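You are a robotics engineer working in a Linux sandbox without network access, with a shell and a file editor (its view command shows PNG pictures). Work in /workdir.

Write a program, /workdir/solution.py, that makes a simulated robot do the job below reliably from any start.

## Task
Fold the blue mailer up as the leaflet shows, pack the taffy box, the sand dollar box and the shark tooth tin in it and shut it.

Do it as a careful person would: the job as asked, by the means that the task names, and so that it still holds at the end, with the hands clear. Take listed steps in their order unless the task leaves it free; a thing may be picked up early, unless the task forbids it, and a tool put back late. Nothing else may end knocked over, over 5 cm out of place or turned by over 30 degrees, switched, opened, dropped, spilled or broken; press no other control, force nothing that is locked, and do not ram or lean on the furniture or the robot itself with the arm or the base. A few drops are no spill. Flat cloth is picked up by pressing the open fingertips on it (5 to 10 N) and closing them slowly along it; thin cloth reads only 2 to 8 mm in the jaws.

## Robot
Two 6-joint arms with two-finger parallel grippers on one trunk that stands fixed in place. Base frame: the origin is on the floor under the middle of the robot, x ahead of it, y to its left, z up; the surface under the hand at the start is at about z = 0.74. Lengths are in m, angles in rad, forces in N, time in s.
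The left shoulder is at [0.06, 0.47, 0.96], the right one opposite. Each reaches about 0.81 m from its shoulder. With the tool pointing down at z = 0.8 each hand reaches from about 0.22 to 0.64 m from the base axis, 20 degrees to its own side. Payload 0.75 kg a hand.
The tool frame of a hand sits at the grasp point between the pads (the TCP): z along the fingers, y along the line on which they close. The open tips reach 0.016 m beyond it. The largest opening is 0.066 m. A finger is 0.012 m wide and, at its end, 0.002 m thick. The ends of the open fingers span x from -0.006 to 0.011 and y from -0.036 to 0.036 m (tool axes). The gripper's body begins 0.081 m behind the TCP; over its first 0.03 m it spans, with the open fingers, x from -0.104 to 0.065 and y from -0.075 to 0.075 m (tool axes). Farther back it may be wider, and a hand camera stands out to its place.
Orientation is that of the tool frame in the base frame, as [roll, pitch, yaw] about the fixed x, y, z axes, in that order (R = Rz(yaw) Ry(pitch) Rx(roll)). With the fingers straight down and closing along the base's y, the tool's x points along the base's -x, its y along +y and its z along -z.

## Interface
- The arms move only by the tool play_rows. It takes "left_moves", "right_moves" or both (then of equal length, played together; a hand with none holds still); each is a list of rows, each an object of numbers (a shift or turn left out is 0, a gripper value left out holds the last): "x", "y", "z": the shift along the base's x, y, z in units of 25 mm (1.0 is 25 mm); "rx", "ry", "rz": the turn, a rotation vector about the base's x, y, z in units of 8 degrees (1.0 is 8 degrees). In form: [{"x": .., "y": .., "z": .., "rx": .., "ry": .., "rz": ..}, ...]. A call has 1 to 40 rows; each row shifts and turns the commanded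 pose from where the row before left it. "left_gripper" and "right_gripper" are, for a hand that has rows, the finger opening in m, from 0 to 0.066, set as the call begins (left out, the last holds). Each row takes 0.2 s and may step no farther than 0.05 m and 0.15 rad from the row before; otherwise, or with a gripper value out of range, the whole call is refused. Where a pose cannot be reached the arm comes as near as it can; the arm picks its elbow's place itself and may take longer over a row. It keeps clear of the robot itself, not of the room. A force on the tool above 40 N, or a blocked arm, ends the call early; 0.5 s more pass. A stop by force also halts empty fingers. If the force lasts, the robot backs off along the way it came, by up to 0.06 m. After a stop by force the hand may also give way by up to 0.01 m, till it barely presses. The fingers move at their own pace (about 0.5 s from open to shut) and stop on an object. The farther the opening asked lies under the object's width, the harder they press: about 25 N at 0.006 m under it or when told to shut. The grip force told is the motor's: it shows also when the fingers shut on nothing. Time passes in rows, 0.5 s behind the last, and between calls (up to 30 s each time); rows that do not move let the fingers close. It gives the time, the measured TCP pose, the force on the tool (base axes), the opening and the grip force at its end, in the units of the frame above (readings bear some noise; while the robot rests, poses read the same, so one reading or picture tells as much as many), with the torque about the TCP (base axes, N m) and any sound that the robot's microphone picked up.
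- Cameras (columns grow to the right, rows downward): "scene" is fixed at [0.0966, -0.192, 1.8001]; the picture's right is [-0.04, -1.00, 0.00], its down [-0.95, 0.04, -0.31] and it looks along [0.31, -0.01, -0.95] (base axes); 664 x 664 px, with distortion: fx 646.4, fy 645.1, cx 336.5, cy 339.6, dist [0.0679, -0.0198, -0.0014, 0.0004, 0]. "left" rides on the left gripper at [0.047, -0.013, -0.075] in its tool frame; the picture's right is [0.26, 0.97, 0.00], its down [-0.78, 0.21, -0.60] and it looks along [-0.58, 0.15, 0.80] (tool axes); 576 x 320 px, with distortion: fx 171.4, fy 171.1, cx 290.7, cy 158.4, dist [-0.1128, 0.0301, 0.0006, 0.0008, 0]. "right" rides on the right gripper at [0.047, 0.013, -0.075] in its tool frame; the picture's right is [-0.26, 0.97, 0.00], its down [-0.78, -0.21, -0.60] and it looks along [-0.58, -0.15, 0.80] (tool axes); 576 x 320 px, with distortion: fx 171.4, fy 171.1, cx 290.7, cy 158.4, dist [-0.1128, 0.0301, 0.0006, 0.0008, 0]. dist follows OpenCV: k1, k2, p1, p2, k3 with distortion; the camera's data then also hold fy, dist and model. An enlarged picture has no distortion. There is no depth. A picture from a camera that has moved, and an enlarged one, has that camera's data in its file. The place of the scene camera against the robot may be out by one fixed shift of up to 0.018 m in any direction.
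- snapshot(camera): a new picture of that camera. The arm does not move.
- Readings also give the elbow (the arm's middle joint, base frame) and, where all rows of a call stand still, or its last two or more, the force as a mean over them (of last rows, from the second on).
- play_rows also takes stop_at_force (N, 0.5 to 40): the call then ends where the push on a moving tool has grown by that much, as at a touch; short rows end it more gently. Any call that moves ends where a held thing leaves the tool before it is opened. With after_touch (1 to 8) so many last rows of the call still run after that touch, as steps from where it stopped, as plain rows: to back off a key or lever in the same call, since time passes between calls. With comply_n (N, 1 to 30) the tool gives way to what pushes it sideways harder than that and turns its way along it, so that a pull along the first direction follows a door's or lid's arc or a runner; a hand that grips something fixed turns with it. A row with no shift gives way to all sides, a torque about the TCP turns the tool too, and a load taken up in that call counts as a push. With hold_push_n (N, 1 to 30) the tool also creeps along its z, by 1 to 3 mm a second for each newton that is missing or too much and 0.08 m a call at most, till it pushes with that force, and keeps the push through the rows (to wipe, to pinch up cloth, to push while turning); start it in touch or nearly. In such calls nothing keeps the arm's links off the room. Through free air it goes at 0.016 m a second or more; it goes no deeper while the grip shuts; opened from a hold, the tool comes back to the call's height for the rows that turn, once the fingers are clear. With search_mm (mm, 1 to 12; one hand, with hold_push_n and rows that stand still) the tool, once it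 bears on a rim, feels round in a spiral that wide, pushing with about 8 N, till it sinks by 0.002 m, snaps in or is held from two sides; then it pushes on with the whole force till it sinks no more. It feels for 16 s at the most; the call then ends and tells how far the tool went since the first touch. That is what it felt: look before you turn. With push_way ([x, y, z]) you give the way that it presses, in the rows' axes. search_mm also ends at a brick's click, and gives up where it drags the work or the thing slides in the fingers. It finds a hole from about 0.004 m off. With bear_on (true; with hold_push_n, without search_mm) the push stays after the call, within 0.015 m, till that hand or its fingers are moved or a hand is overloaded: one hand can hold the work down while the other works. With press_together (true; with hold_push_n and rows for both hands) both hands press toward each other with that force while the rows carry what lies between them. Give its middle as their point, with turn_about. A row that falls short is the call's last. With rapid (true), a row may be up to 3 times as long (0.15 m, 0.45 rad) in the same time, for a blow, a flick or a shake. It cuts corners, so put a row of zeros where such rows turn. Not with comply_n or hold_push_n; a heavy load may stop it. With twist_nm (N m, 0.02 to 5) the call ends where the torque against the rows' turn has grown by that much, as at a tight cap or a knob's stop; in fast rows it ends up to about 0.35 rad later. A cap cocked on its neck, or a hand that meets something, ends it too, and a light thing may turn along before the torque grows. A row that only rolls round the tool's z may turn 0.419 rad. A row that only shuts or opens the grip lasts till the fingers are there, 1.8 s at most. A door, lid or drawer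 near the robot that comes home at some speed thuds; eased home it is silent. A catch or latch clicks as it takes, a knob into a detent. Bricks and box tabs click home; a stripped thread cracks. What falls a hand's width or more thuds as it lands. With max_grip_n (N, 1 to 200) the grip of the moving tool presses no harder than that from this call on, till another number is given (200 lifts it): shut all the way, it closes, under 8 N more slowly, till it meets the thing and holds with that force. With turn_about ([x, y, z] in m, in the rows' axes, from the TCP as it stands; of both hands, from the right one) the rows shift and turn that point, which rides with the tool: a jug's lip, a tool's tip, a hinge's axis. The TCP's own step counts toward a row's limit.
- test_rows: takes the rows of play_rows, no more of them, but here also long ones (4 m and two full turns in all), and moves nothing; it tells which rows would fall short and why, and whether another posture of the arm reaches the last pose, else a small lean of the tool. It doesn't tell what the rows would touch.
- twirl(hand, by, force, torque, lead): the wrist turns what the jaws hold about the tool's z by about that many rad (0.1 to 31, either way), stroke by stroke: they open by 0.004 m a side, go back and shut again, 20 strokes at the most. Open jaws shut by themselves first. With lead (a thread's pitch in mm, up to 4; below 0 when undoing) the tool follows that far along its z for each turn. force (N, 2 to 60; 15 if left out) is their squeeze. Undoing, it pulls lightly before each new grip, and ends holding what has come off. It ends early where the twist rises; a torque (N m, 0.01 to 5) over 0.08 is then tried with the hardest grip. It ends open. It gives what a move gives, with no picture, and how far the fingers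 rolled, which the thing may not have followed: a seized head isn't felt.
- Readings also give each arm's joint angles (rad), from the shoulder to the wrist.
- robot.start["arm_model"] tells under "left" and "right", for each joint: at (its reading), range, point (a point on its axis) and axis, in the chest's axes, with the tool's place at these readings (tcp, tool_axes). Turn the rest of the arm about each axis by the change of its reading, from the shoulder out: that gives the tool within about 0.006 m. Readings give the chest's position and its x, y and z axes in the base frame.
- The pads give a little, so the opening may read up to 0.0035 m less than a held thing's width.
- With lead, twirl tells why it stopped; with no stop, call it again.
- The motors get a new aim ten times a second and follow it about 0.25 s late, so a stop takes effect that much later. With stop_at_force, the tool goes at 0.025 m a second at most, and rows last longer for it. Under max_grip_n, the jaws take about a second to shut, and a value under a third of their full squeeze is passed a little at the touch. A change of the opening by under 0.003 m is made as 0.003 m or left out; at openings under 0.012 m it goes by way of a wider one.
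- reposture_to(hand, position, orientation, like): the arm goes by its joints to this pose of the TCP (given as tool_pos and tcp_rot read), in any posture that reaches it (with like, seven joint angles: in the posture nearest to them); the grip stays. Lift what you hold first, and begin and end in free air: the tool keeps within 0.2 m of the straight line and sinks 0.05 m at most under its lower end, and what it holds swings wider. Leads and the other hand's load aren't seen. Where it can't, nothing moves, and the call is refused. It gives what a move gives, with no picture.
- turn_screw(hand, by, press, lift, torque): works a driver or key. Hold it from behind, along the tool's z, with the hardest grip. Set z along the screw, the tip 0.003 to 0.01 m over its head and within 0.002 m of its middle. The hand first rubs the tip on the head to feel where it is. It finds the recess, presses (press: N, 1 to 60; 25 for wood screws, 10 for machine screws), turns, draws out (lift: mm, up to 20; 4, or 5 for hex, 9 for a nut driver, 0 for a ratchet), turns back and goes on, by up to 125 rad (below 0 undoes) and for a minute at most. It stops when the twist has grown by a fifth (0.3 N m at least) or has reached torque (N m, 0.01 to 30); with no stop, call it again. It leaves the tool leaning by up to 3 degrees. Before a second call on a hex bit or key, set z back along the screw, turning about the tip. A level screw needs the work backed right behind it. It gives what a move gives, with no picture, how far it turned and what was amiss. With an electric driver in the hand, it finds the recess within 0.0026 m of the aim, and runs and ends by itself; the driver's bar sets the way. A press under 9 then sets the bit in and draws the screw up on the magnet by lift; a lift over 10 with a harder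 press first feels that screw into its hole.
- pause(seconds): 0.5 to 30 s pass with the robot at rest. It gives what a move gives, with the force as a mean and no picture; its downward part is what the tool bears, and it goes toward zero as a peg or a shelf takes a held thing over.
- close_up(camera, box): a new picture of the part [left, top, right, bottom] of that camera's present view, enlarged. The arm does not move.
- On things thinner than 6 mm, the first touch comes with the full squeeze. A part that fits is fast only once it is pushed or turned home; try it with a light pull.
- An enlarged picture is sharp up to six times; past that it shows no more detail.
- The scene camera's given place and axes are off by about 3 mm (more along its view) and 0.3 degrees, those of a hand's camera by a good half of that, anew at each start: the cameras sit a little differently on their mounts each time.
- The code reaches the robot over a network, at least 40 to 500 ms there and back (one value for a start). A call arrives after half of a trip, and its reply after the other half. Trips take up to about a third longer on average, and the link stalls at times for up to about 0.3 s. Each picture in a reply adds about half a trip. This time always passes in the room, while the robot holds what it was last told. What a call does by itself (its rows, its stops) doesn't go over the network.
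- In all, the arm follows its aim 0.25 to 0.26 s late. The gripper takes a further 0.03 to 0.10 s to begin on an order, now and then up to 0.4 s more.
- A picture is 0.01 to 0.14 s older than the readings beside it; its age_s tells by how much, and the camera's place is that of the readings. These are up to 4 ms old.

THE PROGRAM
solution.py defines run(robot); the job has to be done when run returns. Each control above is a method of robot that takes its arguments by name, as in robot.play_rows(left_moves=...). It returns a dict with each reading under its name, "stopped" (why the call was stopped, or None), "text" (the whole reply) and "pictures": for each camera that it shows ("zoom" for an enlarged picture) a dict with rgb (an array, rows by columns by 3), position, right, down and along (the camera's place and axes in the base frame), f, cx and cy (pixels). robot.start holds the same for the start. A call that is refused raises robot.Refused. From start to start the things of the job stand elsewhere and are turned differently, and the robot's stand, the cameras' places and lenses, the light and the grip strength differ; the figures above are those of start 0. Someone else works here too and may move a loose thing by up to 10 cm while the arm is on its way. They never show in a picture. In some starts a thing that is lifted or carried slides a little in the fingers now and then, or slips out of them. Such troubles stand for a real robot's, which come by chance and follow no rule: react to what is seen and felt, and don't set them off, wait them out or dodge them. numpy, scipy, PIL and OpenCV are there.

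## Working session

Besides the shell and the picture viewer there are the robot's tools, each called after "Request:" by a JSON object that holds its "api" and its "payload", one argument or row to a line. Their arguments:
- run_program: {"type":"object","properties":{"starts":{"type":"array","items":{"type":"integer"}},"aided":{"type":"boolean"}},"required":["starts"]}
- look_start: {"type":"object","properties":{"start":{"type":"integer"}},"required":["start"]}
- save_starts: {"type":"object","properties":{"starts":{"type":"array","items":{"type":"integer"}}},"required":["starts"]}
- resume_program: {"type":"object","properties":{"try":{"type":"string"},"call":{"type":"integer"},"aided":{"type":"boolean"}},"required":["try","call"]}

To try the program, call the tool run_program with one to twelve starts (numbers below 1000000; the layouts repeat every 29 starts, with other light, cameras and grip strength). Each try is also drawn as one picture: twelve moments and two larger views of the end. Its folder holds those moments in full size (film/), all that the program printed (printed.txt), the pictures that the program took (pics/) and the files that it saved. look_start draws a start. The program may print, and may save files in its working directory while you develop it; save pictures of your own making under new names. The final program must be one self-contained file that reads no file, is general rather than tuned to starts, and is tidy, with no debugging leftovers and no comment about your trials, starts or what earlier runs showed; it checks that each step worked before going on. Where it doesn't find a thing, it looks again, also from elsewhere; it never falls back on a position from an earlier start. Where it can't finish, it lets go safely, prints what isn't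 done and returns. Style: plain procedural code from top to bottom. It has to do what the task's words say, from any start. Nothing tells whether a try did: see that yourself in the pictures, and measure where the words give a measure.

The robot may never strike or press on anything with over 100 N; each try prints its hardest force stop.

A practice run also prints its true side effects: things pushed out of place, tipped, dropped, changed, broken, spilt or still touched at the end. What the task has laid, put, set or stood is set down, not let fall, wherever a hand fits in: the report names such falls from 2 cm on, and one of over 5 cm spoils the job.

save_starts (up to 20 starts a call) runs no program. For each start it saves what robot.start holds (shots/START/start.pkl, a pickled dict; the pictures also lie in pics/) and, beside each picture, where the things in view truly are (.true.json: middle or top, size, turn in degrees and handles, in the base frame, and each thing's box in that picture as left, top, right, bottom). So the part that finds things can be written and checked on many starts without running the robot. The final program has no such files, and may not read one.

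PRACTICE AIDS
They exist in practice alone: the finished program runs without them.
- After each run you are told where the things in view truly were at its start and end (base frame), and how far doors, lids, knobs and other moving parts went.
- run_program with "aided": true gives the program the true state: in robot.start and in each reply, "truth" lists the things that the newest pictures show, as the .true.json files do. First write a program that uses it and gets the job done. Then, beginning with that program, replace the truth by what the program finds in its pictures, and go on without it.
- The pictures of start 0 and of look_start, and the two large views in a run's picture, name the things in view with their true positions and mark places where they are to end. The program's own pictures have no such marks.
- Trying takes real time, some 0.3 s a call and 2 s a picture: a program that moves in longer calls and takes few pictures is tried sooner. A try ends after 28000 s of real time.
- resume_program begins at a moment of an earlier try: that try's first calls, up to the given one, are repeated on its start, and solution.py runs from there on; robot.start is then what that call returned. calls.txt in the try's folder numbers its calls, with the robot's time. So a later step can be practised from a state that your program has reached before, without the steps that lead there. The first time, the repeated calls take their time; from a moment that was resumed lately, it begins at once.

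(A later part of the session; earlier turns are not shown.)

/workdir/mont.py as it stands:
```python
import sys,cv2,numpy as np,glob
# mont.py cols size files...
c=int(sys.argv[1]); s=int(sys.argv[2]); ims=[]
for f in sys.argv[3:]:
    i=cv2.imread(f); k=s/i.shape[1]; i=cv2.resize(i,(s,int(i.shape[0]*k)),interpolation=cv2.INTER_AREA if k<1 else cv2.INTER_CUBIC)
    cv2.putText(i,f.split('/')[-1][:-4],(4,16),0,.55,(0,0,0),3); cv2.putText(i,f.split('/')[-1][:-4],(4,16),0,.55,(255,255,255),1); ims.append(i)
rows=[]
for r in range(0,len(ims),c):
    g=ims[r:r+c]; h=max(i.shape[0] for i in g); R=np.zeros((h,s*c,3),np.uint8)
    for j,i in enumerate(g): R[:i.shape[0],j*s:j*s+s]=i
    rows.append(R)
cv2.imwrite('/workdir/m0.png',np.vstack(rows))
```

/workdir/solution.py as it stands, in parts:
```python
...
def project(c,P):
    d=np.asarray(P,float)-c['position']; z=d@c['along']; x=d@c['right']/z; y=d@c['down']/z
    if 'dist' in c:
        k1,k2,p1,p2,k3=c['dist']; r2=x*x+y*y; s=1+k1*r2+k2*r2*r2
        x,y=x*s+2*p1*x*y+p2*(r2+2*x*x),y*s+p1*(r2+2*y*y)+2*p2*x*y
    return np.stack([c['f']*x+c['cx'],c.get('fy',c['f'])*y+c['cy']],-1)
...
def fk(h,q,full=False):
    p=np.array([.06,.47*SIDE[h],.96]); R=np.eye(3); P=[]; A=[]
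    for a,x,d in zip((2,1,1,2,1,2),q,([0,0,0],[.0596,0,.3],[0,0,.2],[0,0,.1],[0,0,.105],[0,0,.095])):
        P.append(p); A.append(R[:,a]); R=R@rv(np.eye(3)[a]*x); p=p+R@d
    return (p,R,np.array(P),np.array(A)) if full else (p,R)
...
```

```bash
cd /workdir
cat > core.py <<'E'
import cv2
import numpy as np
from scipy.ndimage import map_coordinates
from scipy.optimize import least_squares
from scipy.spatial.transform import Rotation

S = {}
SIDE = {"left": 1, "right": -1}
OTHER = {"left": "right", "right": "left"}
DOWN = np.diag([-1.0, 1.0, -1.0])
UPPER, BEND = np.hypot(0.0596, 0.3), np.arctan2(0.0596, 0.3)
LINKS = np.array([[0, 0, 0], [0.0596, 0, 0.3], [0, 0, 0.2], [0, 0, 0.1], [0, 0, 0.105], [0, 0, 0.095]])
Q_LOW = np.array([-3.05, -1.81, 0.035, -3.05, -1.83, -3.05])
Q_HIGH = np.array([3.05, 1.22, 3.10, 3.05, 2.19, 3.05])


def rot(v):
    return cv2.Rodrigues(np.array(v, float))[0]


def rotvec(R):
    return Rotation.from_matrix(R).as_rotvec()


def about(axis, degrees):
    return rot(np.eye(3)["xyz".index(axis)] * np.radians(degrees))


def unit(v):
    return np.array(v, float) / np.linalg.norm(v)


def aim(z, x):
    """Tool axes with the fingers along z and the camera's side toward x."""
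    z = unit(z)
    x = unit(np.array(x, float) - z * np.dot(x, z))
    return np.array([x, np.cross(z, x), z]).T


def shoulder(hand):
    return np.array([0.06, 0.47 * SIDE[hand], 0.96])


def links(hand, q):
    """Places of the joints and of the TCP, and the tool's axes."""
    points, R = [shoulder(hand)], np.eye(3)
    for axis, angle, link in zip((2, 1, 1, 2, 1, 2), q, LINKS):
        R = R @ rot(np.eye(3)[axis] * angle)
        points.append(points[-1] + R @ link)
    return np.array(points), R


def forward(hand, q):
    points, R = links(hand, q)
    return points[-1], R


def inverse(hand, p, R, near=None):
    wrist = p - 0.2 * R[:, 2] - shoulder(hand)
    d = min(np.linalg.norm(wrist), UPPER + 0.2999)
    q1 = np.arctan2(wrist[1], wrist[0])
    lean = np.arctan2(np.hypot(wrist[0], wrist[1]), wrist[2])
    q2 = lean - np.arccos((UPPER ** 2 + d * d - 0.09) / (2 * UPPER * d)) - BEND
    q3 = lean + np.arccos((0.09 + d * d - UPPER ** 2) / (0.6 * d)) - q2
    M = (rot([0, 0, q1]) @ rot([0, q2 + q3, 0])).T @ R
    q = np.array([q1, q2, q3, np.arctan2(M[1, 2], M[0, 2]), np.arccos(np.clip(M[2, 2], -1, 1)),
                  np.arctan2(M[2, 1], -M[2, 0])])
    if near is None:
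        return q
    both = [q, q + [0, 0, 0, np.pi, -2 * q[4], np.pi]]
    for c in both:
        c[[3, 5]] = near[[3, 5]] + (c[[3, 5]] - near[[3, 5]] + np.pi) % (2 * np.pi) - np.pi
    return min(both, key=lambda c: np.abs(c - near).sum())


def true_pose(hand, q, error=None):
    """Where the tool truly is at these joint readings; error: joint offsets, base shift and turn."""
    e = S["error"][hand] if error is None else error
    p, R = forward(hand, q + e[:6])
    Q = rot(e[9:12])
    return shoulder(hand) + e[6:9] + Q @ (p - shoulder(hand)), Q @ R


def joints_for(hand, p, R, near=None):
    e = S["error"][hand]
    Q = rot(e[9:12]).T
    return inverse(hand, shoulder(hand) + Q @ (p - shoulder(hand) - e[6:9]), Q @ R, near) - e[:6]


def read_pose(hand):
    reply = S["reply"]
    return np.array(reply[hand + "_tool_pos"]), Rotation.from_euler("xyz", reply[hand + "_tcp_rot"]).as_matrix()


def read_joints(hand):
    q = np.array(S["reply"][hand + "_joint angles"])[[0, 1, 3, 4, 5, 6]]
    q[[0, 3, 5]] *= -SIDE[hand]
    return inverse(hand, *read_pose(hand), near=q)


def where(hand):
    return true_pose(hand, read_joints(hand))


def lag(hand, q, way):
    """How far the joints rest from their command: sag, and friction against the way they last moved."""
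    points = links(hand, q)[0]
    reach = np.linalg.norm(points[4, :2] - points[0, :2])
    load = 0.45 + 1.45 * reach
    sag = np.array([0, 0.94 * load, 0.38, 0, 0, 0])
    friction = np.array([0.10, 0.70 * load, 0.42, 0.18, 0.22, 0.16])
    return np.radians(sag - friction * way)


def between(a, b, t):
    return a[0] + t * (b[0] - a[0]), rot(t * rotvec(b[1] @ a[1].T)) @ a[1]


def rows_for(paths, step, turn):
    """Rows that take the hands' true poses through their way points, and the state after each row."""
    rows = {hand: [] for hand in paths}
    states = {hand: [] for hand in paths}
    now = {hand: S["arm"][hand] for hand in paths}
    for i in range(max(len(path) for path in paths.values())):
        ends = {hand: (now[hand]["goal"], path[min(i, len(path) - 1)]) for hand, path in paths.items()}
        n = max(max(np.linalg.norm(b[0] - a[0]) / step, np.linalg.norm(rotvec(b[1] @ a[1].T)) / turn)
                for a, b in ends.values())
        n = max(1, int(np.ceil(n - 1e-6)))
        for k in range(1, n + 1):
            for hand, (a, b) in ends.items():
                old, goal = now[hand], between(a, b, k / n)
                q = joints_for(hand, *goal, near=old["q"])
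                way = np.clip(old["way"] + (q - old["q"]) / np.radians(0.12), -1, 1)
                command = forward(hand, q - lag(hand, q, way))
                shift, spin = command[0] - old["command"][0], rotvec(command[1] @ old["command"][1].T)
                over = max(1, np.linalg.norm(shift) / 0.0495, np.linalg.norm(spin) / 0.148)
                shift, spin = shift / over, spin / over
                command = (old["command"][0] + shift, rot(spin) @ old["command"][1])
                now[hand] = {"goal": goal, "q": q, "way": way, "command": command}
                states[hand].append(now[hand])
                values = np.r_[shift / 0.025, np.degrees(spin) / 8]
                rows[hand].append(dict(zip(("x", "y", "z", "rx", "ry", "rz"), map(float, values))))
    return rows, states


def move(paths, step=0.03, turn=0.11, grip=None, **options):
    """Play way points (true poses in the base frame); returns why the call was stopped, or None."""
    rows, states = rows_for(paths, step, turn)
    count = len(next(iter(rows.values())))
    for first in range(0, count, 40):
        args = {hand + "_moves": rows[hand][first:first + 40] for hand in paths}
        args.update({hand + "_gripper": float(width) for hand, width in (grip or {}).items()})
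        S["reply"] = S["robot"].play_rows(**args, **options)
        if S["reply"]["stopped"]:
            for hand in paths:
                rest_here(hand, read_pose(hand))
            return S["reply"]["stopped"]
        for hand in paths:
            S["arm"][hand] = states[hand][first:first + 40][-1]
    return None


def rest_here(hand, command):
    S["arm"][hand] = {"goal": where(hand), "q": read_joints(hand), "way": np.zeros(6), "command": command}


def swing(hand, p, R):
    """Go by the joints, which also makes the commanded pose known."""
    q = joints_for(hand, p, R)
    p, R = forward(hand, q)
    like = q * [-SIDE[hand], 1, 1, -SIDE[hand], 1, -SIDE[hand]]
    S["reply"] = S["robot"].reposture_to(hand=hand, position=p.tolist(), like=np.insert(like, 2, 0).tolist(),
                                         orientation=Rotation.from_matrix(R).as_euler("xyz").tolist())
    rest_here(hand, read_pose(hand) if S["reply"]["stopped"] else (p, R))


def project(camera, points):
    d = np.asarray(points, float) - camera["position"]
    z = np.maximum(d @ camera["along"], 1e-3)
    x, y = d @ camera["right"] / z, d @ camera["down"] / z
    if "dist" in camera:
        k1, k2, p1, p2, _ = camera["dist"]
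        r2 = x * x + y * y
        k = 1 + k1 * r2 + k2 * r2 * r2
        x, y = x * k + 2 * p1 * x * y + p2 * (r2 + 2 * x * x), y * k + p1 * (r2 + 2 * y * y) + 2 * p2 * x * y
    return np.stack([camera["f"] * x + camera["cx"], camera.get("fy", camera["f"]) * y + camera["cy"]], -1)


def mount(hand):
    """Nominal place and axes of a hand's camera in its tool frame."""
    s = SIDE[hand]
    axes = np.array([[0.2560 * s, 0.9667, 0], [-0.7762, 0.2055 * s, -0.5960], [-0.5761, 0.1528 * s, 0.8030]]).T
    return np.array([0.047, -0.0128 * s, -0.0758]), Rotation.from_matrix(axes).as_matrix()


def hand_picture(hand):
    picture = dict(S["robot"].snapshot(camera=hand)["pictures"][hand])
    place, axes = mount(hand)
    R = Rotation.from_matrix(np.array([picture["right"], picture["down"], picture["along"]]).T @ axes.T).as_matrix()
    picture["q"] = inverse(hand, picture["position"] - R @ place, R, near=S["arm"][hand]["q"])
    picture["hand"] = hand
    return picture


def hand_camera(picture, error=None):
    """The picture's camera data, corrected by the arm's calibration."""
    hand = picture["hand"]
    e = S["error"][hand] if error is None else error
    p, R = true_pose(hand, picture["q"], e)
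    place, axes = mount(hand)
    axes = R @ rot(e[15:18]) @ axes
    return dict(picture, position=p + R @ (place + e[12:15]), right=axes[:, 0], down=axes[:, 1], along=axes[:, 2])


def begin(robot):
    S.update(robot=robot, reply=robot.start, error={hand: np.zeros(18) for hand in SIDE}, arm={},
             scene=robot.start["pictures"]["scene"])
    for hand in SIDE:
        rest_here(hand, read_pose(hand))

E
cat > dev.py <<'E'
import pickle, os
np.set_printoptions(precision=4,suppress=True,linewidth=200)
def log(*a):
    with open('log.txt','a') as f: print(*a,file=f)
class Counted:
    def __init__(s,r,n=0): s.r=r; s.n=n; s.start=r.start; s.Refused=r.Refused; s.last=None
    def __getattr__(s,k):
        f=getattr(s.r,k)
        def g(**kw):
            s.n+=1; r=f(**kw); s.last=r
            if r.get('stopped'): log('  STOP call',s.n,r['stopped'][:110])
            return r
        return g
def ckpt(name):
    d={k:v for k,v in S.items() if k!='robot'}; d['n']=S['robot'].n
    pickle.dump(d,open('ck_%s.pkl'%name,'wb')); log('CKPT',name,d['n'])
def restore(robot,path):
    d=pickle.load(open(path,'rb')); S.update(d); S['robot']=Counted(robot,d['n'])
def tdict(r): return {x['name']:x for x in r['truth']}
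UV={'':(0,0),' right inner wall':(181.3,0),' left inner wall':(-181.3,0),' right wall top':(149.8,0),' left wall top':(-149.8,0),' right outer wall':(117.4,0),' left outer wall':(-117.4,0),' left front ear':(-107.3,-79.1),' right front ear':(107.3,-79.1),' left back ear':(-107.3,79.1),' right back ear':(107.3,79.1)}
def flat_truth(T):
    k=[n for n in UV if 'blue mailer'+n in T]
    A=np.array([UV[n] for n in k])/1000@[1,1j]; B=np.array([T['blue mailer'+n]['centre'][:2] for n in k])@[1,1j]
    a=np.angle(((B-B.mean())*np.conj(A-A.mean())).sum()); c=B.mean()-A.mean()*np.exp(1j*a)
    return np.array([c.real,c.imag,.74]),about('z',np.degrees(a))
SHORT={'front wall':'F','back wall':'B','lid':'Lid','tuck flap':'Tuck'}
for s_,n_ in (('l','left'),('r','right')):
    for a_,b_ in (('front ear','FE'),('back ear','BE'),('outer wall','O'),('wall top','T'),('inner wall','I'),('lid wing','W')): SHORT[n_+' '+a_]=s_+b_
def zoom(name=None,size=.42,at=(0,.03,.03),keepbox=False):
    c=S['scene']; P=S['box'][0]+S['box'][1]@at; q=project(c,P); h=min(331,max(size/2*c['f']/np.linalg.norm(P-c['position']),20))
    q=np.clip(q,h,664-h)
    r=S['robot'].close_up(camera='scene',box=[int(q[0]-h),int(q[1]-h),int(q[0]+h),int(q[1]+h)])
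    if name: S['k']=S.get('k',0)+1; cv2.imwrite('z%02d_%s.png'%(S['k'],name),r['pictures']['zoom']['rgb'][:,:,::-1])
    T=tdict(r); A={SHORT[n[12:]]:t['now'] for n,t in T.items() if 'now' in t and n[12:] in SHORT}; S['tang']=A; S['T']=T
    m=T.get('blue mailer'); s=''
    if m:
        d=S['box'][1].T@(np.array(m['centre'])-S['box'][0])*1000; y=(m['yaw']-np.degrees(rotvec(S['box'][1])[2])+180)%360-180
        s='box d(%.0f %.0f %.0f) yaw %.0f tilt %s'%(*d,y,m['tilt'])
    log(name,s,' '.join('%s=%.0f'%(k,v) for k,v in sorted(A.items()) if abs(v)>.5))
    return r
def local(p): return S['box'][1].T@(p-S['box'][0])*1000
def show(tag,h,tip=(0,0,.016)):
    p,R=where(h); g,Rg=S['arm'][h]['goal']; r=S['reply']
    log(' ',tag,h[0],'tip',local(p+R@tip).round(1),'goal',local(g+Rg@tip).round(1),'rot',np.degrees(rotvec(R@Rg.T)).round(1),'F',(S['box'][1].T@r[h+'_contact_force']).round(0),'w',r[h+'_grip_width'])
def hpic(h,name):
    p=hand_picture(h); S['k']=S.get('k',0)+1; cv2.imwrite('z%02d_%s.png'%(S['k'],name),p['rgb'][:,:,::-1]); return p
E
cat > see.py <<'E'
HALF=np.array([(12,-109.5),(85,-109.5),(87,-107.3),(107,-105.8),(131.8,-91.2),(131.8,-58.8),(128,-54.7),(118,-54.7),(135,-53),(147.2,-53),(147.2,-49.3),(208.8,-45.5),(208.8,-10),(208.8,10),(208.8,45.5),(147.2,49.3),(147.2,53),(135,53),(131.8,58.8),(131.8,91.2),(107,105.8),(92,107),(92.5,116.5),(101.5,123),(109,131),(119.5,145),(125.6,154.5),(125.6,185),(77.8,202.5),(72.3,211),(72.3,239),(70.5,246.5),(65.7,254),(58,258.8),(50,260.3),(0,260.3)])/1000
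SKIP={1,5,6,7,9,12,15,17,21,28}
def outline(step=.004):
    P=[];T=[]
    for i in range(len(HALF)-1):
        if i in SKIP: continue
        a,b=HALF[i],HALF[i+1]; L=np.linalg.norm(b-a); n=max(1,int(L/step))
        for t in (np.arange(n)+.5)/n:
            p=a+(b-a)*t; d=(b-a)/L; o=np.array([d[1],-d[0]])
            P+=[[p[0],p[1],.003],[-p[0],p[1],.003]]; T+=[[o[0],o[1],0],[-o[0],o[1],0]]
    return np.array(P),np.array(T)
OP,ON=outline()
def blueness(rgb):
    f=rgb.astype(np.float32); return f[...,2]-f[...,0], (f[...,2]-f[...,0])/(f[...,2]+f[...,0]+30)
def moved(c,x):
    Q=rot(x[3:6]); d=dict(c); d['position']=c['position']+x[:3]
    for k in ('right','down','along'): d[k]=Q@c[k]
    return d
def edges(c,sig,rel,P,N,rng):
    q=project(c,P); z=(P-c['position'])@c['along']; T=np.cross(N,[0,0,1.])
    t=project(c,P+T*1e-3)-q; n=np.stack([t[:,1],-t[:,0]],1); n/=np.linalg.norm(n,axis=1,keepdims=True)+1e-12
    n*=np.sign(((project(c,P+N*1e-3)-q)*n).sum(1))[:,None]
    H,W=sig.shape; d=P-c['position']
    ok=(z>.02)&(np.linalg.norm(d,axis=1)<z*2.9)&(q[:,0]>4)&(q[:,0]<W-5)&(q[:,1]>4)&(q[:,1]<H-5)
    s=np.arange(-rng-3,rng+3.01,.5); X=q[:,None]+s[None,:,None]*n[:,None]
    A=map_coordinates(sig,[X[...,1],X[...,0]],order=1,mode='nearest'); B=map_coordinates(rel,[X[...,1],X[...,0]],order=1,mode='nearest')
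    g=A[:,4:-8]-A[:,8:-4]; g=np.where((B[:,:-12]>.15)&(B[:,12:]<-.08),g,0)
    k=g.argmax(1); i=np.arange(len(P)); ok&=(g[i,k]>15)&(k>0)&(k<g.shape[1]-1)
    k=np.clip(k,1,g.shape[1]-2); a,b,cc=g[i,k-1],g[i,k],g[i,k+1]
    off=s[6:-6][k]+np.clip(.5*(a-cc)/(a-2*b+cc-1e-6),-.5,.5)*.5
    return ok,q+off[:,None]*n,n
def fit_cam(c,rgb,P,N):
    sig,rel=blueness(rgb); x=np.zeros(6)
    for rng in (25,18,12,7,4,3,3):
        ok,Q,n=edges(moved(c,x),sig,rel,P,N,rng)
        if ok.sum()<30: return None
        f=lambda x:np.r_[((project(moved(c,x),P[ok])-Q[ok])*n[ok]).sum(1),x[:3]*30,x[3:]*5]
        s=least_squares(f,x,loss='cauchy',f_scale=rng/8); x=s.x
    r=f(x)[:-6]
    return (ok,Q[ok],n[ok]) if np.median(abs(r))<.5 and ok.sum()>60 else None
PRIOR=np.r_[np.radians([.5,.7,.7,3,3,3]),[.001]*3,np.radians([.2]*3),[.002]*3,np.radians([.2]*3)]
def home(h): return np.array([.36,.36*SIDE[h],.98]),DOWN
def calibrate():
    c,M=S['box']; P=OP@M.T+c; N=ON@M.T; rng=np.random.default_rng(1); S['views']={}
    for h in SIDE:
        s=SIDE[h]; V=[]
        while len(V)<9:
            p=c+M@[rng.uniform(-.1,.1)-s*.04,rng.uniform(-.04,.12),rng.uniform(.05,.12)]
            R=about('z',-s*rng.uniform(-15,85)); t=rng.uniform(0,40); a=rng.uniform(0,2*np.pi)
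            R=rot(np.radians(t)*np.array([np.cos(a),np.sin(a),0]))@R@DOWN
            q=inverse(h,p,R)
            if q[2]<.3 or q[4]<.45 or q[4]>2 or abs(q[3])>1.4 or abs(q[5])>2.3 or (p-.2*R[:,2])[0]<.28: continue
            move({h:[(p,R)]*2}); pic=hand_picture(h); f=fit_cam(hand_camera(pic),pic['rgb'],P,N)
            if f: V.append((pic,P[f[0]],f[1],f[2]))
        move({h:[(p+[0,0,.08],R),home(h)]})
        F=lambda e:np.concatenate([((project(hand_camera(pic,e),X)-Q)*n).sum(1)*.5 for pic,X,Q,n in V]+[e/PRIOR*.5])
        r=least_squares(F,np.zeros(18),loss='soft_l1',f_scale=.5,x_scale=PRIOR); S['error'][h]=e=r.x
        log(h,'cal rms',np.median(abs(r.fun))*2,np.degrees(e[:6]).round(1),(e[6:9]*1e3).round(1),np.degrees(e[9:12]).round(2),(e[12:15]*1e3).round(1),np.degrees(e[15:]).round(2))
        rest_here(h,S['arm'][h]['command'])
E
cat > mk <<'E'
#!/bin/bash
cd /workdir; cat "$@" > solution.py; python3 -m py_compile solution.py
E
chmod +x mk
cat > e4.py <<'E'
def run(robot):
    begin(Counted(robot)); T=tdict(robot.start)['blue mailer']; S['box']=(np.array([*T['centre'][:2],.74]),about('z',T['yaw']))
    for h in SIDE: swing(h,*home(h))
    S['box']=flat_truth(tdict(zoom('start',.5)))
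    calibrate(); ckpt('cal')
E
./mk core.py dev.py see.py e4.py
```

```text
(no output)
```

Request:
{"api": "save_starts", "payload": {
  "starts": [38,67,96,125,154,183,212,241,45,74,103,132,161,190,219,248]
}}

```text
shots/38: start.pkl, pics/000_scene.true.json, pics/000_right.true.json, pics/000_left.true.json
shots/67: start.pkl, pics/000_scene.true.json, pics/000_right.true.json, pics/000_left.true.json
shots/96: start.pkl, pics/000_scene.true.json, pics/000_right.true.json, pics/000_left.true.json
shots/125: start.pkl, pics/000_scene.true.json, pics/000_right.true.json, pics/000_left.true.json
shots/154: start.pkl, pics/000_scene.true.json, pics/000_right.true.json, pics/000_left.true.json
shots/183: start.pkl, pics/000_scene.true.json, pics/000_right.true.json, pics/000_left.true.json
shots/212: start.pkl, pics/000_scene.true.json, pics/000_right.true.json, pics/000_left.true.json
shots/241: start.pkl, pics/000_scene.true.json, pics/000_right.true.json, pics/000_left.true.json
shots/45: start.pkl, pics/000_scene.true.json, pics/000_right.true.json, pics/000_left.true.json
shots/74: start.pkl, pics/000_scene.true.json, pics/000_right.true.json, pics/000_left.true.json
shots/103: start.pkl, pics/000_scene.true.json, pics/000_right.true.json, pics/000_left.true.json
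shots/132: start.pkl, pics/000_scene.true.json, pics/000_right.true.json, pics/000_left.true.json
shots/161: start.pkl, pics/000_scene.true.json, pics/000_right.true.json, pics/000_left.true.json
shots/190: start.pkl, pics/000_scene.true.json, pics/000_right.true.json, pics/000_left.true.json
shots/219: start.pkl, pics/000_scene.true.json, pics/000_right.true.json, pics/000_left.true.json
shots/248: start.pkl, pics/000_scene.true.json, pics/000_right.true.json, pics/000_left.true.json
```

```bash
cd /workdir; for i in 38 67 96 125 154 183 212 241 45 74 103 132 161 190 219 248; do python3 -c "
import json
j=json.load(open('shots/$i/pics/000_scene.json')); t=json.load(open('shots/$i/pics/000_scene.true.json'))['things'][0]; print($i,j['position'],j['f'],t['centre'],t['yaw'],t['size'])"; done
```

```text
38 [0.1601, -0.1665, 1.8095] 696.4 [0.362, 0.032, 0.741] -91.0 [0.176, 0.103, 0.003]
67 [0.1455, -0.2945, 1.7777] 616.4 [0.362, 0.032, 0.741] -91.0 [0.176, 0.103, 0.003]
96 [0.2999, 0.5625, 1.6214] 646.8 [0.362, 0.032, 0.741] -91.0 [0.176, 0.103, 0.003]
125 [0.213, -0.097, 1.829] 603.8 [0.362, 0.032, 0.741] -91.0 [0.176, 0.103, 0.003]
154 [0.0572, -0.2651, 2.1325] 873.3 [0.362, 0.032, 0.741] -91.0 [0.176, 0.103, 0.003]
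183 [0.193, -0.0937, 1.8249] 606.4 [0.362, 0.032, 0.741] -91.0 [0.176, 0.103, 0.003]
212 [-0.0633, -0.5061, 1.5793] 598.6 [0.362, 0.032, 0.741] -91.0 [0.176, 0.103, 0.003]
241 [0.1878, -0.2425, 1.8025] 629.2 [0.362, 0.032, 0.741] -91.0 [0.176, 0.103, 0.003]
45 [0.1597, -0.358, 1.8015] 528.7 [0.371, -0.011, 0.741] -85.0 [0.176, 0.103, 0.003]
74 [0.1335, -0.4222, 1.7761] 537.5 [0.371, -0.011, 0.741] -85.0 [0.176, 0.103, 0.003]
103 [0.1755, -0.2608, 1.8236] 523.1 [0.371, -0.011, 0.741] -85.0 [0.176, 0.103, 0.003]
132 [0.1575, -0.1679, 1.827] 557.4 [0.371, -0.011, 0.741] -85.0 [0.176, 0.103, 0.003]
161 [-0.0572, -0.3268, 2.1132] 741.4 [0.371, -0.011, 0.741] -85.0 [0.176, 0.103, 0.003]
190 [0.1703, -0.3902, 1.7956] 536.2 [0.371, -0.011, 0.741] -85.0 [0.176, 0.103, 0.003]
219 [0.1632, -0.9033, 1.4159] 615.2 [0.371, -0.011, 0.741] -85.0 [0.176, 0.103, 0.003]
248 [0.0194, -0.5129, 2.0951] 756.6 [0.371, -0.011, 0.741] -85.0 [0.176, 0.103, 0.003]
```

```bash
cd /workdir; cat > act.py <<'E'
def at(point,R,tip=(0,0,16)):
    """tool pose with the tool point tip (mm) at the mailer-frame point (mm), R in mailer axes"""
    c,M=S['box']; R=M@R
    return c+M@np.array(point,float)/1000-R@np.array(tip,float)/1000,R
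def lean(azimuth,elevation,x):
    a,e=np.radians([azimuth,elevation]); return aim([np.cos(a)*np.cos(e),np.sin(a)*np.cos(e),-np.sin(e)],x)
E
cat > e4.py <<'E'
def run(robot):
    begin(Counted(robot)); T=tdict(robot.start)['blue mailer']; S['box']=(np.array([*T['centre'][:2],.74]),about('z',T['yaw']))
    for h in SIDE: swing(h,*home(h))
    S['box']=flat_truth(tdict(zoom('start',.5)))
    calibrate(); ckpt('cal')
    H=lean(0,65,[0,-1,0]); L=lean(180,45,[0,-1,0]); tip=(0,-34,16)
    move({'left':[at((-20,0,60),H),at((-20,0,12),H)],'right':[at((222,25,80),L,tip),at((222,25,10),L,tip)]},grip={'left':0,'right':.066})
    show('pre','left'); show('pre','right',np.array(tip)/1000)
    for w in (6,3,1,-1):
        move({'left':[at((-20,0,w),H)],'right':[at((222,25,w+2),L,tip)]}); show('dn','left'); show('dn','right',np.array(tip)/1000)
    for u,w in ((215,0),(210,0),(207,0),(205,0),(205,4),(205,8),(204,14),(195,14),(185,30),(165,50)):
        move({'right':[at((u,25,w),L,tip)]},step=.003); show('go','right',np.array(tip)/1000)
        if u<=207: zoom('%d_%d'%(u,w),.16,(.18,.0,.02))
E
./mk core.py dev.py see.py act.py e4.py
```

```text
(no output)
```

Request:
{"api": "run_program", "payload": {
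  "starts": [219],
  "aided": true
}}

```text
start 219: the program ran to its end; ended at 86 s after 66 calls; force stops 0; side effects: shore mailer is still touched; picture: runs/008_start219/film.png
truly, at the start (base frame, m): blue mailer middle [0.371, -0.011, 0.741], turned -85.0 degrees; taffy box middle [0.487, 0.23, 0.748], turned 107.0 degrees; blue mailer inside top [0.375, -0.011, 0.743], turned -85.0 degrees; sand dollar box middle [0.391, -0.309, 0.748], turned -140.0 degrees; shark tooth tin middle [0.523, -0.211, 0.748], turned 101.0 degrees; blue mailer left wall top middle [0.359, 0.138, 0.741], turned to -0.0 degrees (shut 90.0, open 0.0); blue mailer left outer wall middle [0.362, 0.106, 0.741], turned to -0.0 degrees (shut 90.0, open 0.0); blue mailer left back ear middle [0.441, 0.103, 0.741], turned to 0.0 degrees (shut 90.0, open 0.0); blue mailer left inner wall middle [0.356, 0.17, 0.741], turned to -0.0 degrees (shut 90.0, open 0.0); blue mailer left front ear middle [0.284, 0.089, 0.741], turned to -0.0 degrees (shut 90.0, open 0.0); blue mailer left lid wing middle [0.522, 0.1, 0.741], turned to 0.0 degrees (shut 90.0, open 0.0); blue mailer back wall middle [0.452, -0.004, 0.741], turned to -0.0 degrees (shut 90.0, open 0.0); blue mailer front wall middle [0.292, -0.018, 0.741], turned to 0.0 degrees (shut 90.0, open 0.0); blue mailer lid middle [0.53, 0.002, 0.741], turned to -0.0 degrees (shut 90.0, open 0.0); blue mailer right front ear middle [0.302, -0.125, 0.741], turned to -0.0 degrees (shut 90.0, open 0.0); blue mailer right wall top middle [0.384, -0.16, 0.741], turned to -0.0 degrees (shut 90.0, open 0.0)
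truly, at the end (base frame, m): blue mailer middle [0.376, -0.016, 0.741], turned -85.0 degrees; taffy box middle [0.487, 0.23, 0.748], turned 107.0 degrees; blue mailer inside top [0.38, -0.015, 0.743], turned -85.0 degrees; sand dollar box middle [0.391, -0.309, 0.748], turned -140.0 degrees; shark tooth tin middle [0.523, -0.211, 0.748], turned 101.0 degrees; blue mailer front wall middle [0.296, -0.023, 0.742], turned to 0.0 degrees (shut 90.0, open 0.0); blue mailer right wall top middle [0.389, -0.165, 0.742], turned to -0.0 degrees (shut 90.0, open 0.0); blue mailer left outer wall middle [0.365, 0.101, 0.742], turned to 0.0 degrees (shut 90.0, open 0.0); blue mailer back wall middle [0.456, -0.008, 0.741], turned to 0.0 degrees (shut 90.0, open 0.0); blue mailer right inner wall middle [0.392, -0.196, 0.742], turned to -0.0 degrees (shut 90.0, open 0.0); blue mailer right outer wall middle [0.386, -0.133, 0.742], turned to 0.0 degrees (shut 90.0, open 0.0); blue mailer right back ear middle [0.464, -0.115, 0.742], turned to 0.0 degrees (shut 90.0, open 0.0); blue mailer left front ear middle [0.287, 0.084, 0.742], turned to 0.0 degrees (shut 90.0, open 0.0); blue mailer left back ear middle [0.445, 0.098, 0.742], turned to 0.0 degrees (shut 90.0, open 0.0); blue mailer left wall top middle [0.362, 0.133, 0.742], turned to -0.0 degrees (shut 90.0, open 0.0); blue mailer right front ear middle [0.307, -0.13, 0.742], turned to 0.0 degrees (shut 90.0, open 0.0)
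truly, parts that move: blue mailer left wall top turns from 90 (shut) to 0 (open) degrees: -0 at the start, -0 to -0 on the way, -0 at the end; blue mailer left outer wall turns from 90 (shut) to 0 (open) degrees: -0 at the start, -0 to -0 on the way, 0 at the end; blue mailer left back ear turns from 90 (shut) to 0 (open) degrees: 0 at the start, 0 to 0 on the way, 0 at the end; blue mailer left inner wall turns from 90 (shut) to 0 (open) degrees: -0 at the start, -0 to -0 on the way, -0 at the end; blue mailer left front ear turns from 90 (shut) to 0 (open) degrees: -0 at the start, -0 to -0 on the way, 0 at the end; blue mailer left lid wing turns from 90 (shut) to 0 (open) degrees: 0 at the start, 0 to 0 on the way, 0 at the end; blue mailer back wall turns from 90 (shut) to 0 (open) degrees: -0 at the start, -0 to -0 on the way, 0 at the end; blue mailer front wall turns from 90 (shut) to 0 (open) degrees: 0 at the start, 0 to 0 on the way, 0 at the end
```

```bash
cd /workdir; D=$(./L); cat $D/log.txt; tail -5 $D/printed.txt; python3 mont.py 3 480 $D/z*.png
```

```text
start box d(0 0 1) yaw 0 tilt 0 
left cal rms 0.19022779263234518 [ 0.4  0.4 -0.5 -1.8  2.8 -1.5] [7.9 1.9 1.4] [-0.23  0.17  0.05] [-0.9  0.   0.3] [-0.16 -0.19 -0.  ]
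right cal rms 0.20419540198272762 [-0.7  0.7 -0.1  1.7  2.2 -4.6] [6.1 0.2 0.7] [ 0.15 -0.36 -0.07] [-0.3  1.8 -2.2] [-0.   -0.14 -0.02]
CKPT cal 43
  pre l tip [-25.2  -4.8   8.8] goal [-20.   0.  12.] rot [ 0.8  0.7 -0.2] F [-9. -6.  4.] w 0.0
  pre r tip [223.4  25.6  10.6] goal [222.  25.  10.] rot [-0.4 -0.  -0.3] F [ 3. -8.  4.] w 0.0659
  dn l tip [-23.6  -4.2   2.8] goal [-20.   0.   6.] rot [ 0.5  0.6 -0.2] F [-8. -5.  5.] w 0.0
  dn r tip [223.   25.9   7.8] goal [222.  25.   8.] rot [-0.4 -0.  -0.3] F [ 3. -7.  5.] w 0.0659
  dn l tip [-21.7  -3.3   2.7] goal [-20.   0.   3.] rot [ 0.2  0.5 -0.2] F [-9. -6.  7.] w 0.0
  dn r tip [223.   25.9   5.2] goal [222.  25.   5.] rot [-0.4 -0.  -0.3] F [ 2. -7.  5.] w 0.0659
  dn l tip [-19.8  -1.6   2.7] goal [-20.   0.   1.] rot [ 0.1  0.3 -0.1] F [-10.  -6.   9.] w 0.0
  dn r tip [223.2  26.    3.4] goal [222.  25.   3.] rot [-0.4 -0.  -0.3] F [ 2. -7.  6.] w 0.0659
  dn l tip [-19.   -1.1   2.5] goal [-20.   0.  -1.] rot [-0.   0.2 -0. ] F [-9. -6.  7.] w 0.0
  dn r tip [222.8  25.9   1.4] goal [222.  25.   1.] rot [-0.3 -0.  -0.3] F [ 1. -7.  6.] w 0.0659
  go r tip [215.6  26.7   0.3] goal [215.  25.   0.] rot [ 0.  -0.1 -0.1] F [ 2. -8.  5.] w 0.0659
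  go r tip [214.9  27.6   0.1] goal [210.  25.   0.] rot [-0.   0.2 -0.8] F [ 5. -8.  8.] w 0.0659
  go r tip [213.3  28.8   0.1] goal [207.  25.   0.] rot [-0.   0.3 -1.2] F [  8. -10.  12.] w 0.0659
207_0 box d(5 3 1) yaw 0 tilt 0 
  go r tip [212.2  29.9   0.3] goal [205.  25.   0.] rot [-0.1 -0.1 -1.1] F [ 6. -6.  7.] w 0.0659
205_0 box d(4 3 1) yaw 0 tilt 0 
  go r tip [207.9  29.2   3.8] goal [205.  25.   4.] rot [-0.2 -0.4 -0.5] F [-2.  6. -8.] w 0.0659
205_4 box d(4 3 1) yaw 0 tilt 0 
  go r tip [205.9  26.6   7.9] goal [205.  25.   8.] rot [-0.3 -0.2  0.1] F [-3.  8. -9.] w 0.0659
205_8 box d(4 3 1) yaw 0 tilt 0 
  go r tip [205.4  26.   12.8] goal [204.  25.  14.] rot [-0.4 -0.2  0.1] F [-2.  9. -9.] w 0.0659
204_14 box d(4 3 1) yaw 0 tilt 0 
  go r tip [195.3  26.3  13.8] goal [195.  25.  14.] rot [ 0.  -0.  -0.2] F [ 3. -7.  4.] w 0.0659
195_14 box d(4 3 1) yaw 0 tilt 0 
  go r tip [185.5  26.1  28.6] goal [185.  25.  30.] rot [-0.3 -0.  -0.2] F [-0.  0. -7.] w 0.0659
185_30 box d(5 4 1) yaw 0 tilt 0 
  go r tip [167.   28.1  49.3] goal [165.  25.  50.] rot [-0.2 -0.2 -0.3] F [-2.  4. -7.] w 0.0659
165_50 box d(5 4 1) yaw 0 tilt 0 
```

View /workdir/m0.png

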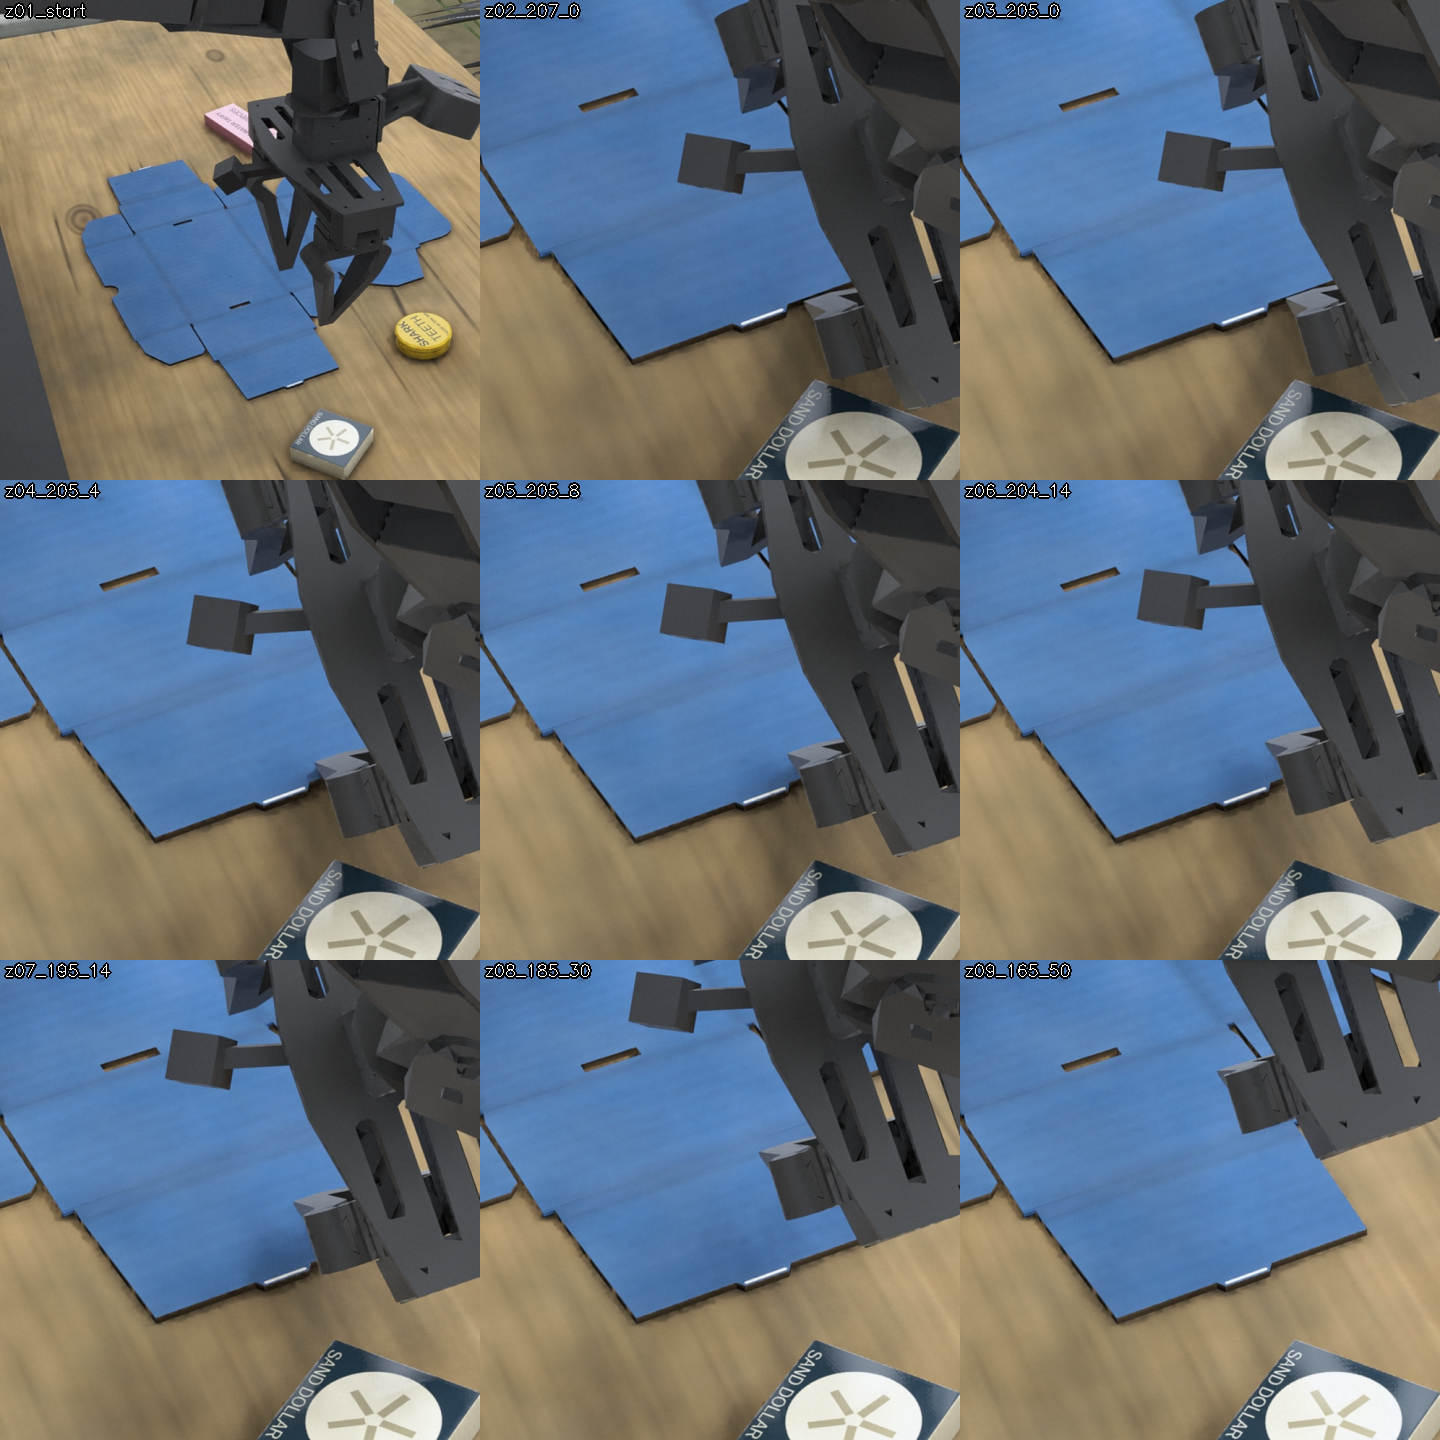

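```bash
cd /workdir; cat >> dev.py <<'E'
def jerr(h):
    a=S['arm'][h]; qc=inverse(h,*a['command'],near=a['q'])
    log('   jerr',h[0],np.degrees(read_joints(h)-qc).round(2),'way',a['way'].round(1),'q',np.degrees(a['q']).round(0))
def rebox():
    S['box']=flat_truth(S['T'])
E
cat > e5.py <<'E'
def run(robot):
    restore(robot,'/workdir/runs/008_start219/ck_cal.pkl')
    H=lean(0,65,[0,-1,0]); tip=(0,-34,16); tp=np.array(tip)/1000
    move({'left':[at((-40,0,60),H),at((-40,0,20),H)]},grip={'left':0}); jerr('left'); show('pre','left')
    move({'left':[at((-40,0,10),H)]}); jerr('left'); show('pre','left')
    move({'left':[at((-40,0,-6),H)]},step=.005); jerr('left'); show('pre','left')
    zoom(None); rebox()
    for el,depth,hp in ((45,10,0),(75,10,0),(60,0,5),(85,6,0)):
        L=lean(180,el,[0,-1,0]); log('VAR',el,depth,hp)
        move({'right':[at((225,25,50),L,tip),at((225,25,6),L,tip)]},grip={'right':.066})
        move({'right':[at((225,25,0),L,tip),at((209-depth,25,0),L,tip)]},step=.003); show('in','right',tp)
        o=dict(hold_push_n=hp,push_way=list(S['box'][1]@[-1,0,0])) if hp else {}
        if hp: move({'right':[at((209-depth,25,0),L,tip)]*6},**o); show('hp','right',tp)
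        for w in (2,5,10):
            move({'right':[at((209-depth,25,w),L,tip)]},step=.001,**o); show('up','right',tp)
            zoom('%d_%d'%(el,w) if w==10 else None,.2,(.18,.0,.02))
        if hp: swing('right',*at((235,25,50),L,tip))
        else: move({'right':[at((235,25,12),L,tip)]})
        zoom(None); rebox()
E
./mk core.py dev.py see.py act.py e5.py; cat > V <<'E'
#!/bin/bash
cd /workdir; D=$(./L); cat $D/log.txt | tail -${3:-200}; grep -A12 Traceback $D/printed.txt | tail -8; python3 mont.py ${1:-3} ${2:-400} $D/z*.png
E
chmod +x V
```

```text
(no output)
```

Request:
{"api": "resume_program", "payload": {
  "try": "runs/008_start219",
  "call": 43,
  "aided": true
}}

```text
start 219: the program ran to its end; ended at 114 s after 45 calls; force stops 0; side effects: shore mailer is still touched; picture: runs/009_start219/film.png
truly, at the start (base frame, m): blue mailer middle [0.371, -0.011, 0.741], turned -85.0 degrees; taffy box middle [0.487, 0.23, 0.748], turned 107.0 degrees; blue mailer inside top [0.375, -0.011, 0.743], turned -85.0 degrees; sand dollar box middle [0.391, -0.309, 0.748], turned -140.0 degrees; shark tooth tin middle [0.523, -0.211, 0.748], turned 101.0 degrees; blue mailer left wall top middle [0.359, 0.138, 0.741], turned to -0.0 degrees (shut 90.0, open 0.0); blue mailer left outer wall middle [0.362, 0.106, 0.741], turned to -0.0 degrees (shut 90.0, open 0.0); blue mailer left back ear middle [0.441, 0.103, 0.741], turned to 0.0 degrees (shut 90.0, open 0.0); blue mailer left inner wall middle [0.356, 0.17, 0.741], turned to -0.0 degrees (shut 90.0, open 0.0); blue mailer left front ear middle [0.284, 0.089, 0.741], turned to -0.0 degrees (shut 90.0, open 0.0); blue mailer left lid wing middle [0.522, 0.1, 0.741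], turned to 0.0 degrees (shut 90.0, open 0.0); blue mailer back wall middle [0.452, -0.004, 0.741], turned to -0.0 degrees (shut 90.0, open 0.0); blue mailer front wall middle [0.292, -0.018, 0.741], turned to 0.0 degrees (shut 90.0, open 0.0); blue mailer lid middle [0.53, 0.002, 0.741], turned to -0.0 degrees (shut 90.0, open 0.0); blue mailer right front ear middle [0.302, -0.125, 0.741], turned to -0.0 degrees (shut 90.0, open 0.0); blue mailer right wall top middle [0.384, -0.16, 0.741], turned to -0.0 degrees (shut 90.0, open 0.0)
truly, at the end (base frame, m): blue mailer middle [0.381, -0.016, 0.741], turned -82.0 degrees; taffy box middle [0.487, 0.23, 0.748], turned 107.0 degrees; blue mailer inside top [0.385, -0.016, 0.743], turned -82.0 degrees; sand dollar box middle [0.391, -0.309, 0.748], turned -140.0 degrees; shark tooth tin middle [0.523, -0.211, 0.748], turned 101.0 degrees; blue mailer right inner wall middle [0.407, -0.196, 0.743], turned to 1.3 degrees (shut 90.0, open 0.0); blue mailer right wall top middle [0.402, -0.165, 0.742], turned to 1.2 degrees (shut 90.0, open 0.0); blue mailer left outer wall middle [0.365, 0.1, 0.742], turned to 0.0 degrees (shut 90.0, open 0.0); blue mailer front wall middle [0.302, -0.028, 0.742], turned to 0.0 degrees (shut 90.0, open 0.0); blue mailer right outer wall middle [0.398, -0.133, 0.742], turned to 0.2 degrees (shut 90.0, open 0.0); blue mailer back wall middle [0.461, -0.005, 0.741], turned to 0.0 degrees (shut 90.0, open 0.0); blue mailer left front ear middle [0.288, 0.079, 0.742], turned to 0.0 degrees (shut 90.0, open 0.0); blue mailer left back ear middle [0.444, 0.101, 0.742], turned to 0.0 degrees (shut 90.0, open 0.0); blue mailer left wall top middle [0.36, 0.132, 0.742], turned to -0.0 degrees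 (shut 90.0, open 0.0); blue mailer right back ear middle [0.475, -0.112, 0.742], turned to 0.0 degrees (shut 90.0, open 0.0); blue mailer left inner wall middle [0.356, 0.163, 0.742], turned to -0.0 degrees (shut 90.0, open 0.0)
truly, parts that move: blue mailer left wall top turns from 90 (shut) to 0 (open) degrees: -0 at the start, -0 to -0 on the way, -0 at the end; blue mailer left outer wall turns from 90 (shut) to 0 (open) degrees: -0 at the start, -0 to -0 on the way, 0 at the end; blue mailer left back ear turns from 90 (shut) to 0 (open) degrees: 0 at the start, 0 to 0 on the way, 0 at the end; blue mailer left inner wall turns from 90 (shut) to 0 (open) degrees: -0 at the start, -0 to -0 on the way, -0 at the end; blue mailer left front ear turns from 90 (shut) to 0 (open) degrees: -0 at the start, -0 to -0 on the way, 0 at the end; blue mailer left lid wing turns from 90 (shut) to 0 (open) degrees: 0 at the start, 0 to 0 on the way, 0 at the end; blue mailer back wall turns from 90 (shut) to 0 (open) degrees: -0 at the start, -0 to -0 on the way, 0 at the end; blue mailer front wall turns from 90 (shut) to 0 (open) degrees: 0 at the start, 0 to 0 on the way, 0 at the end
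```

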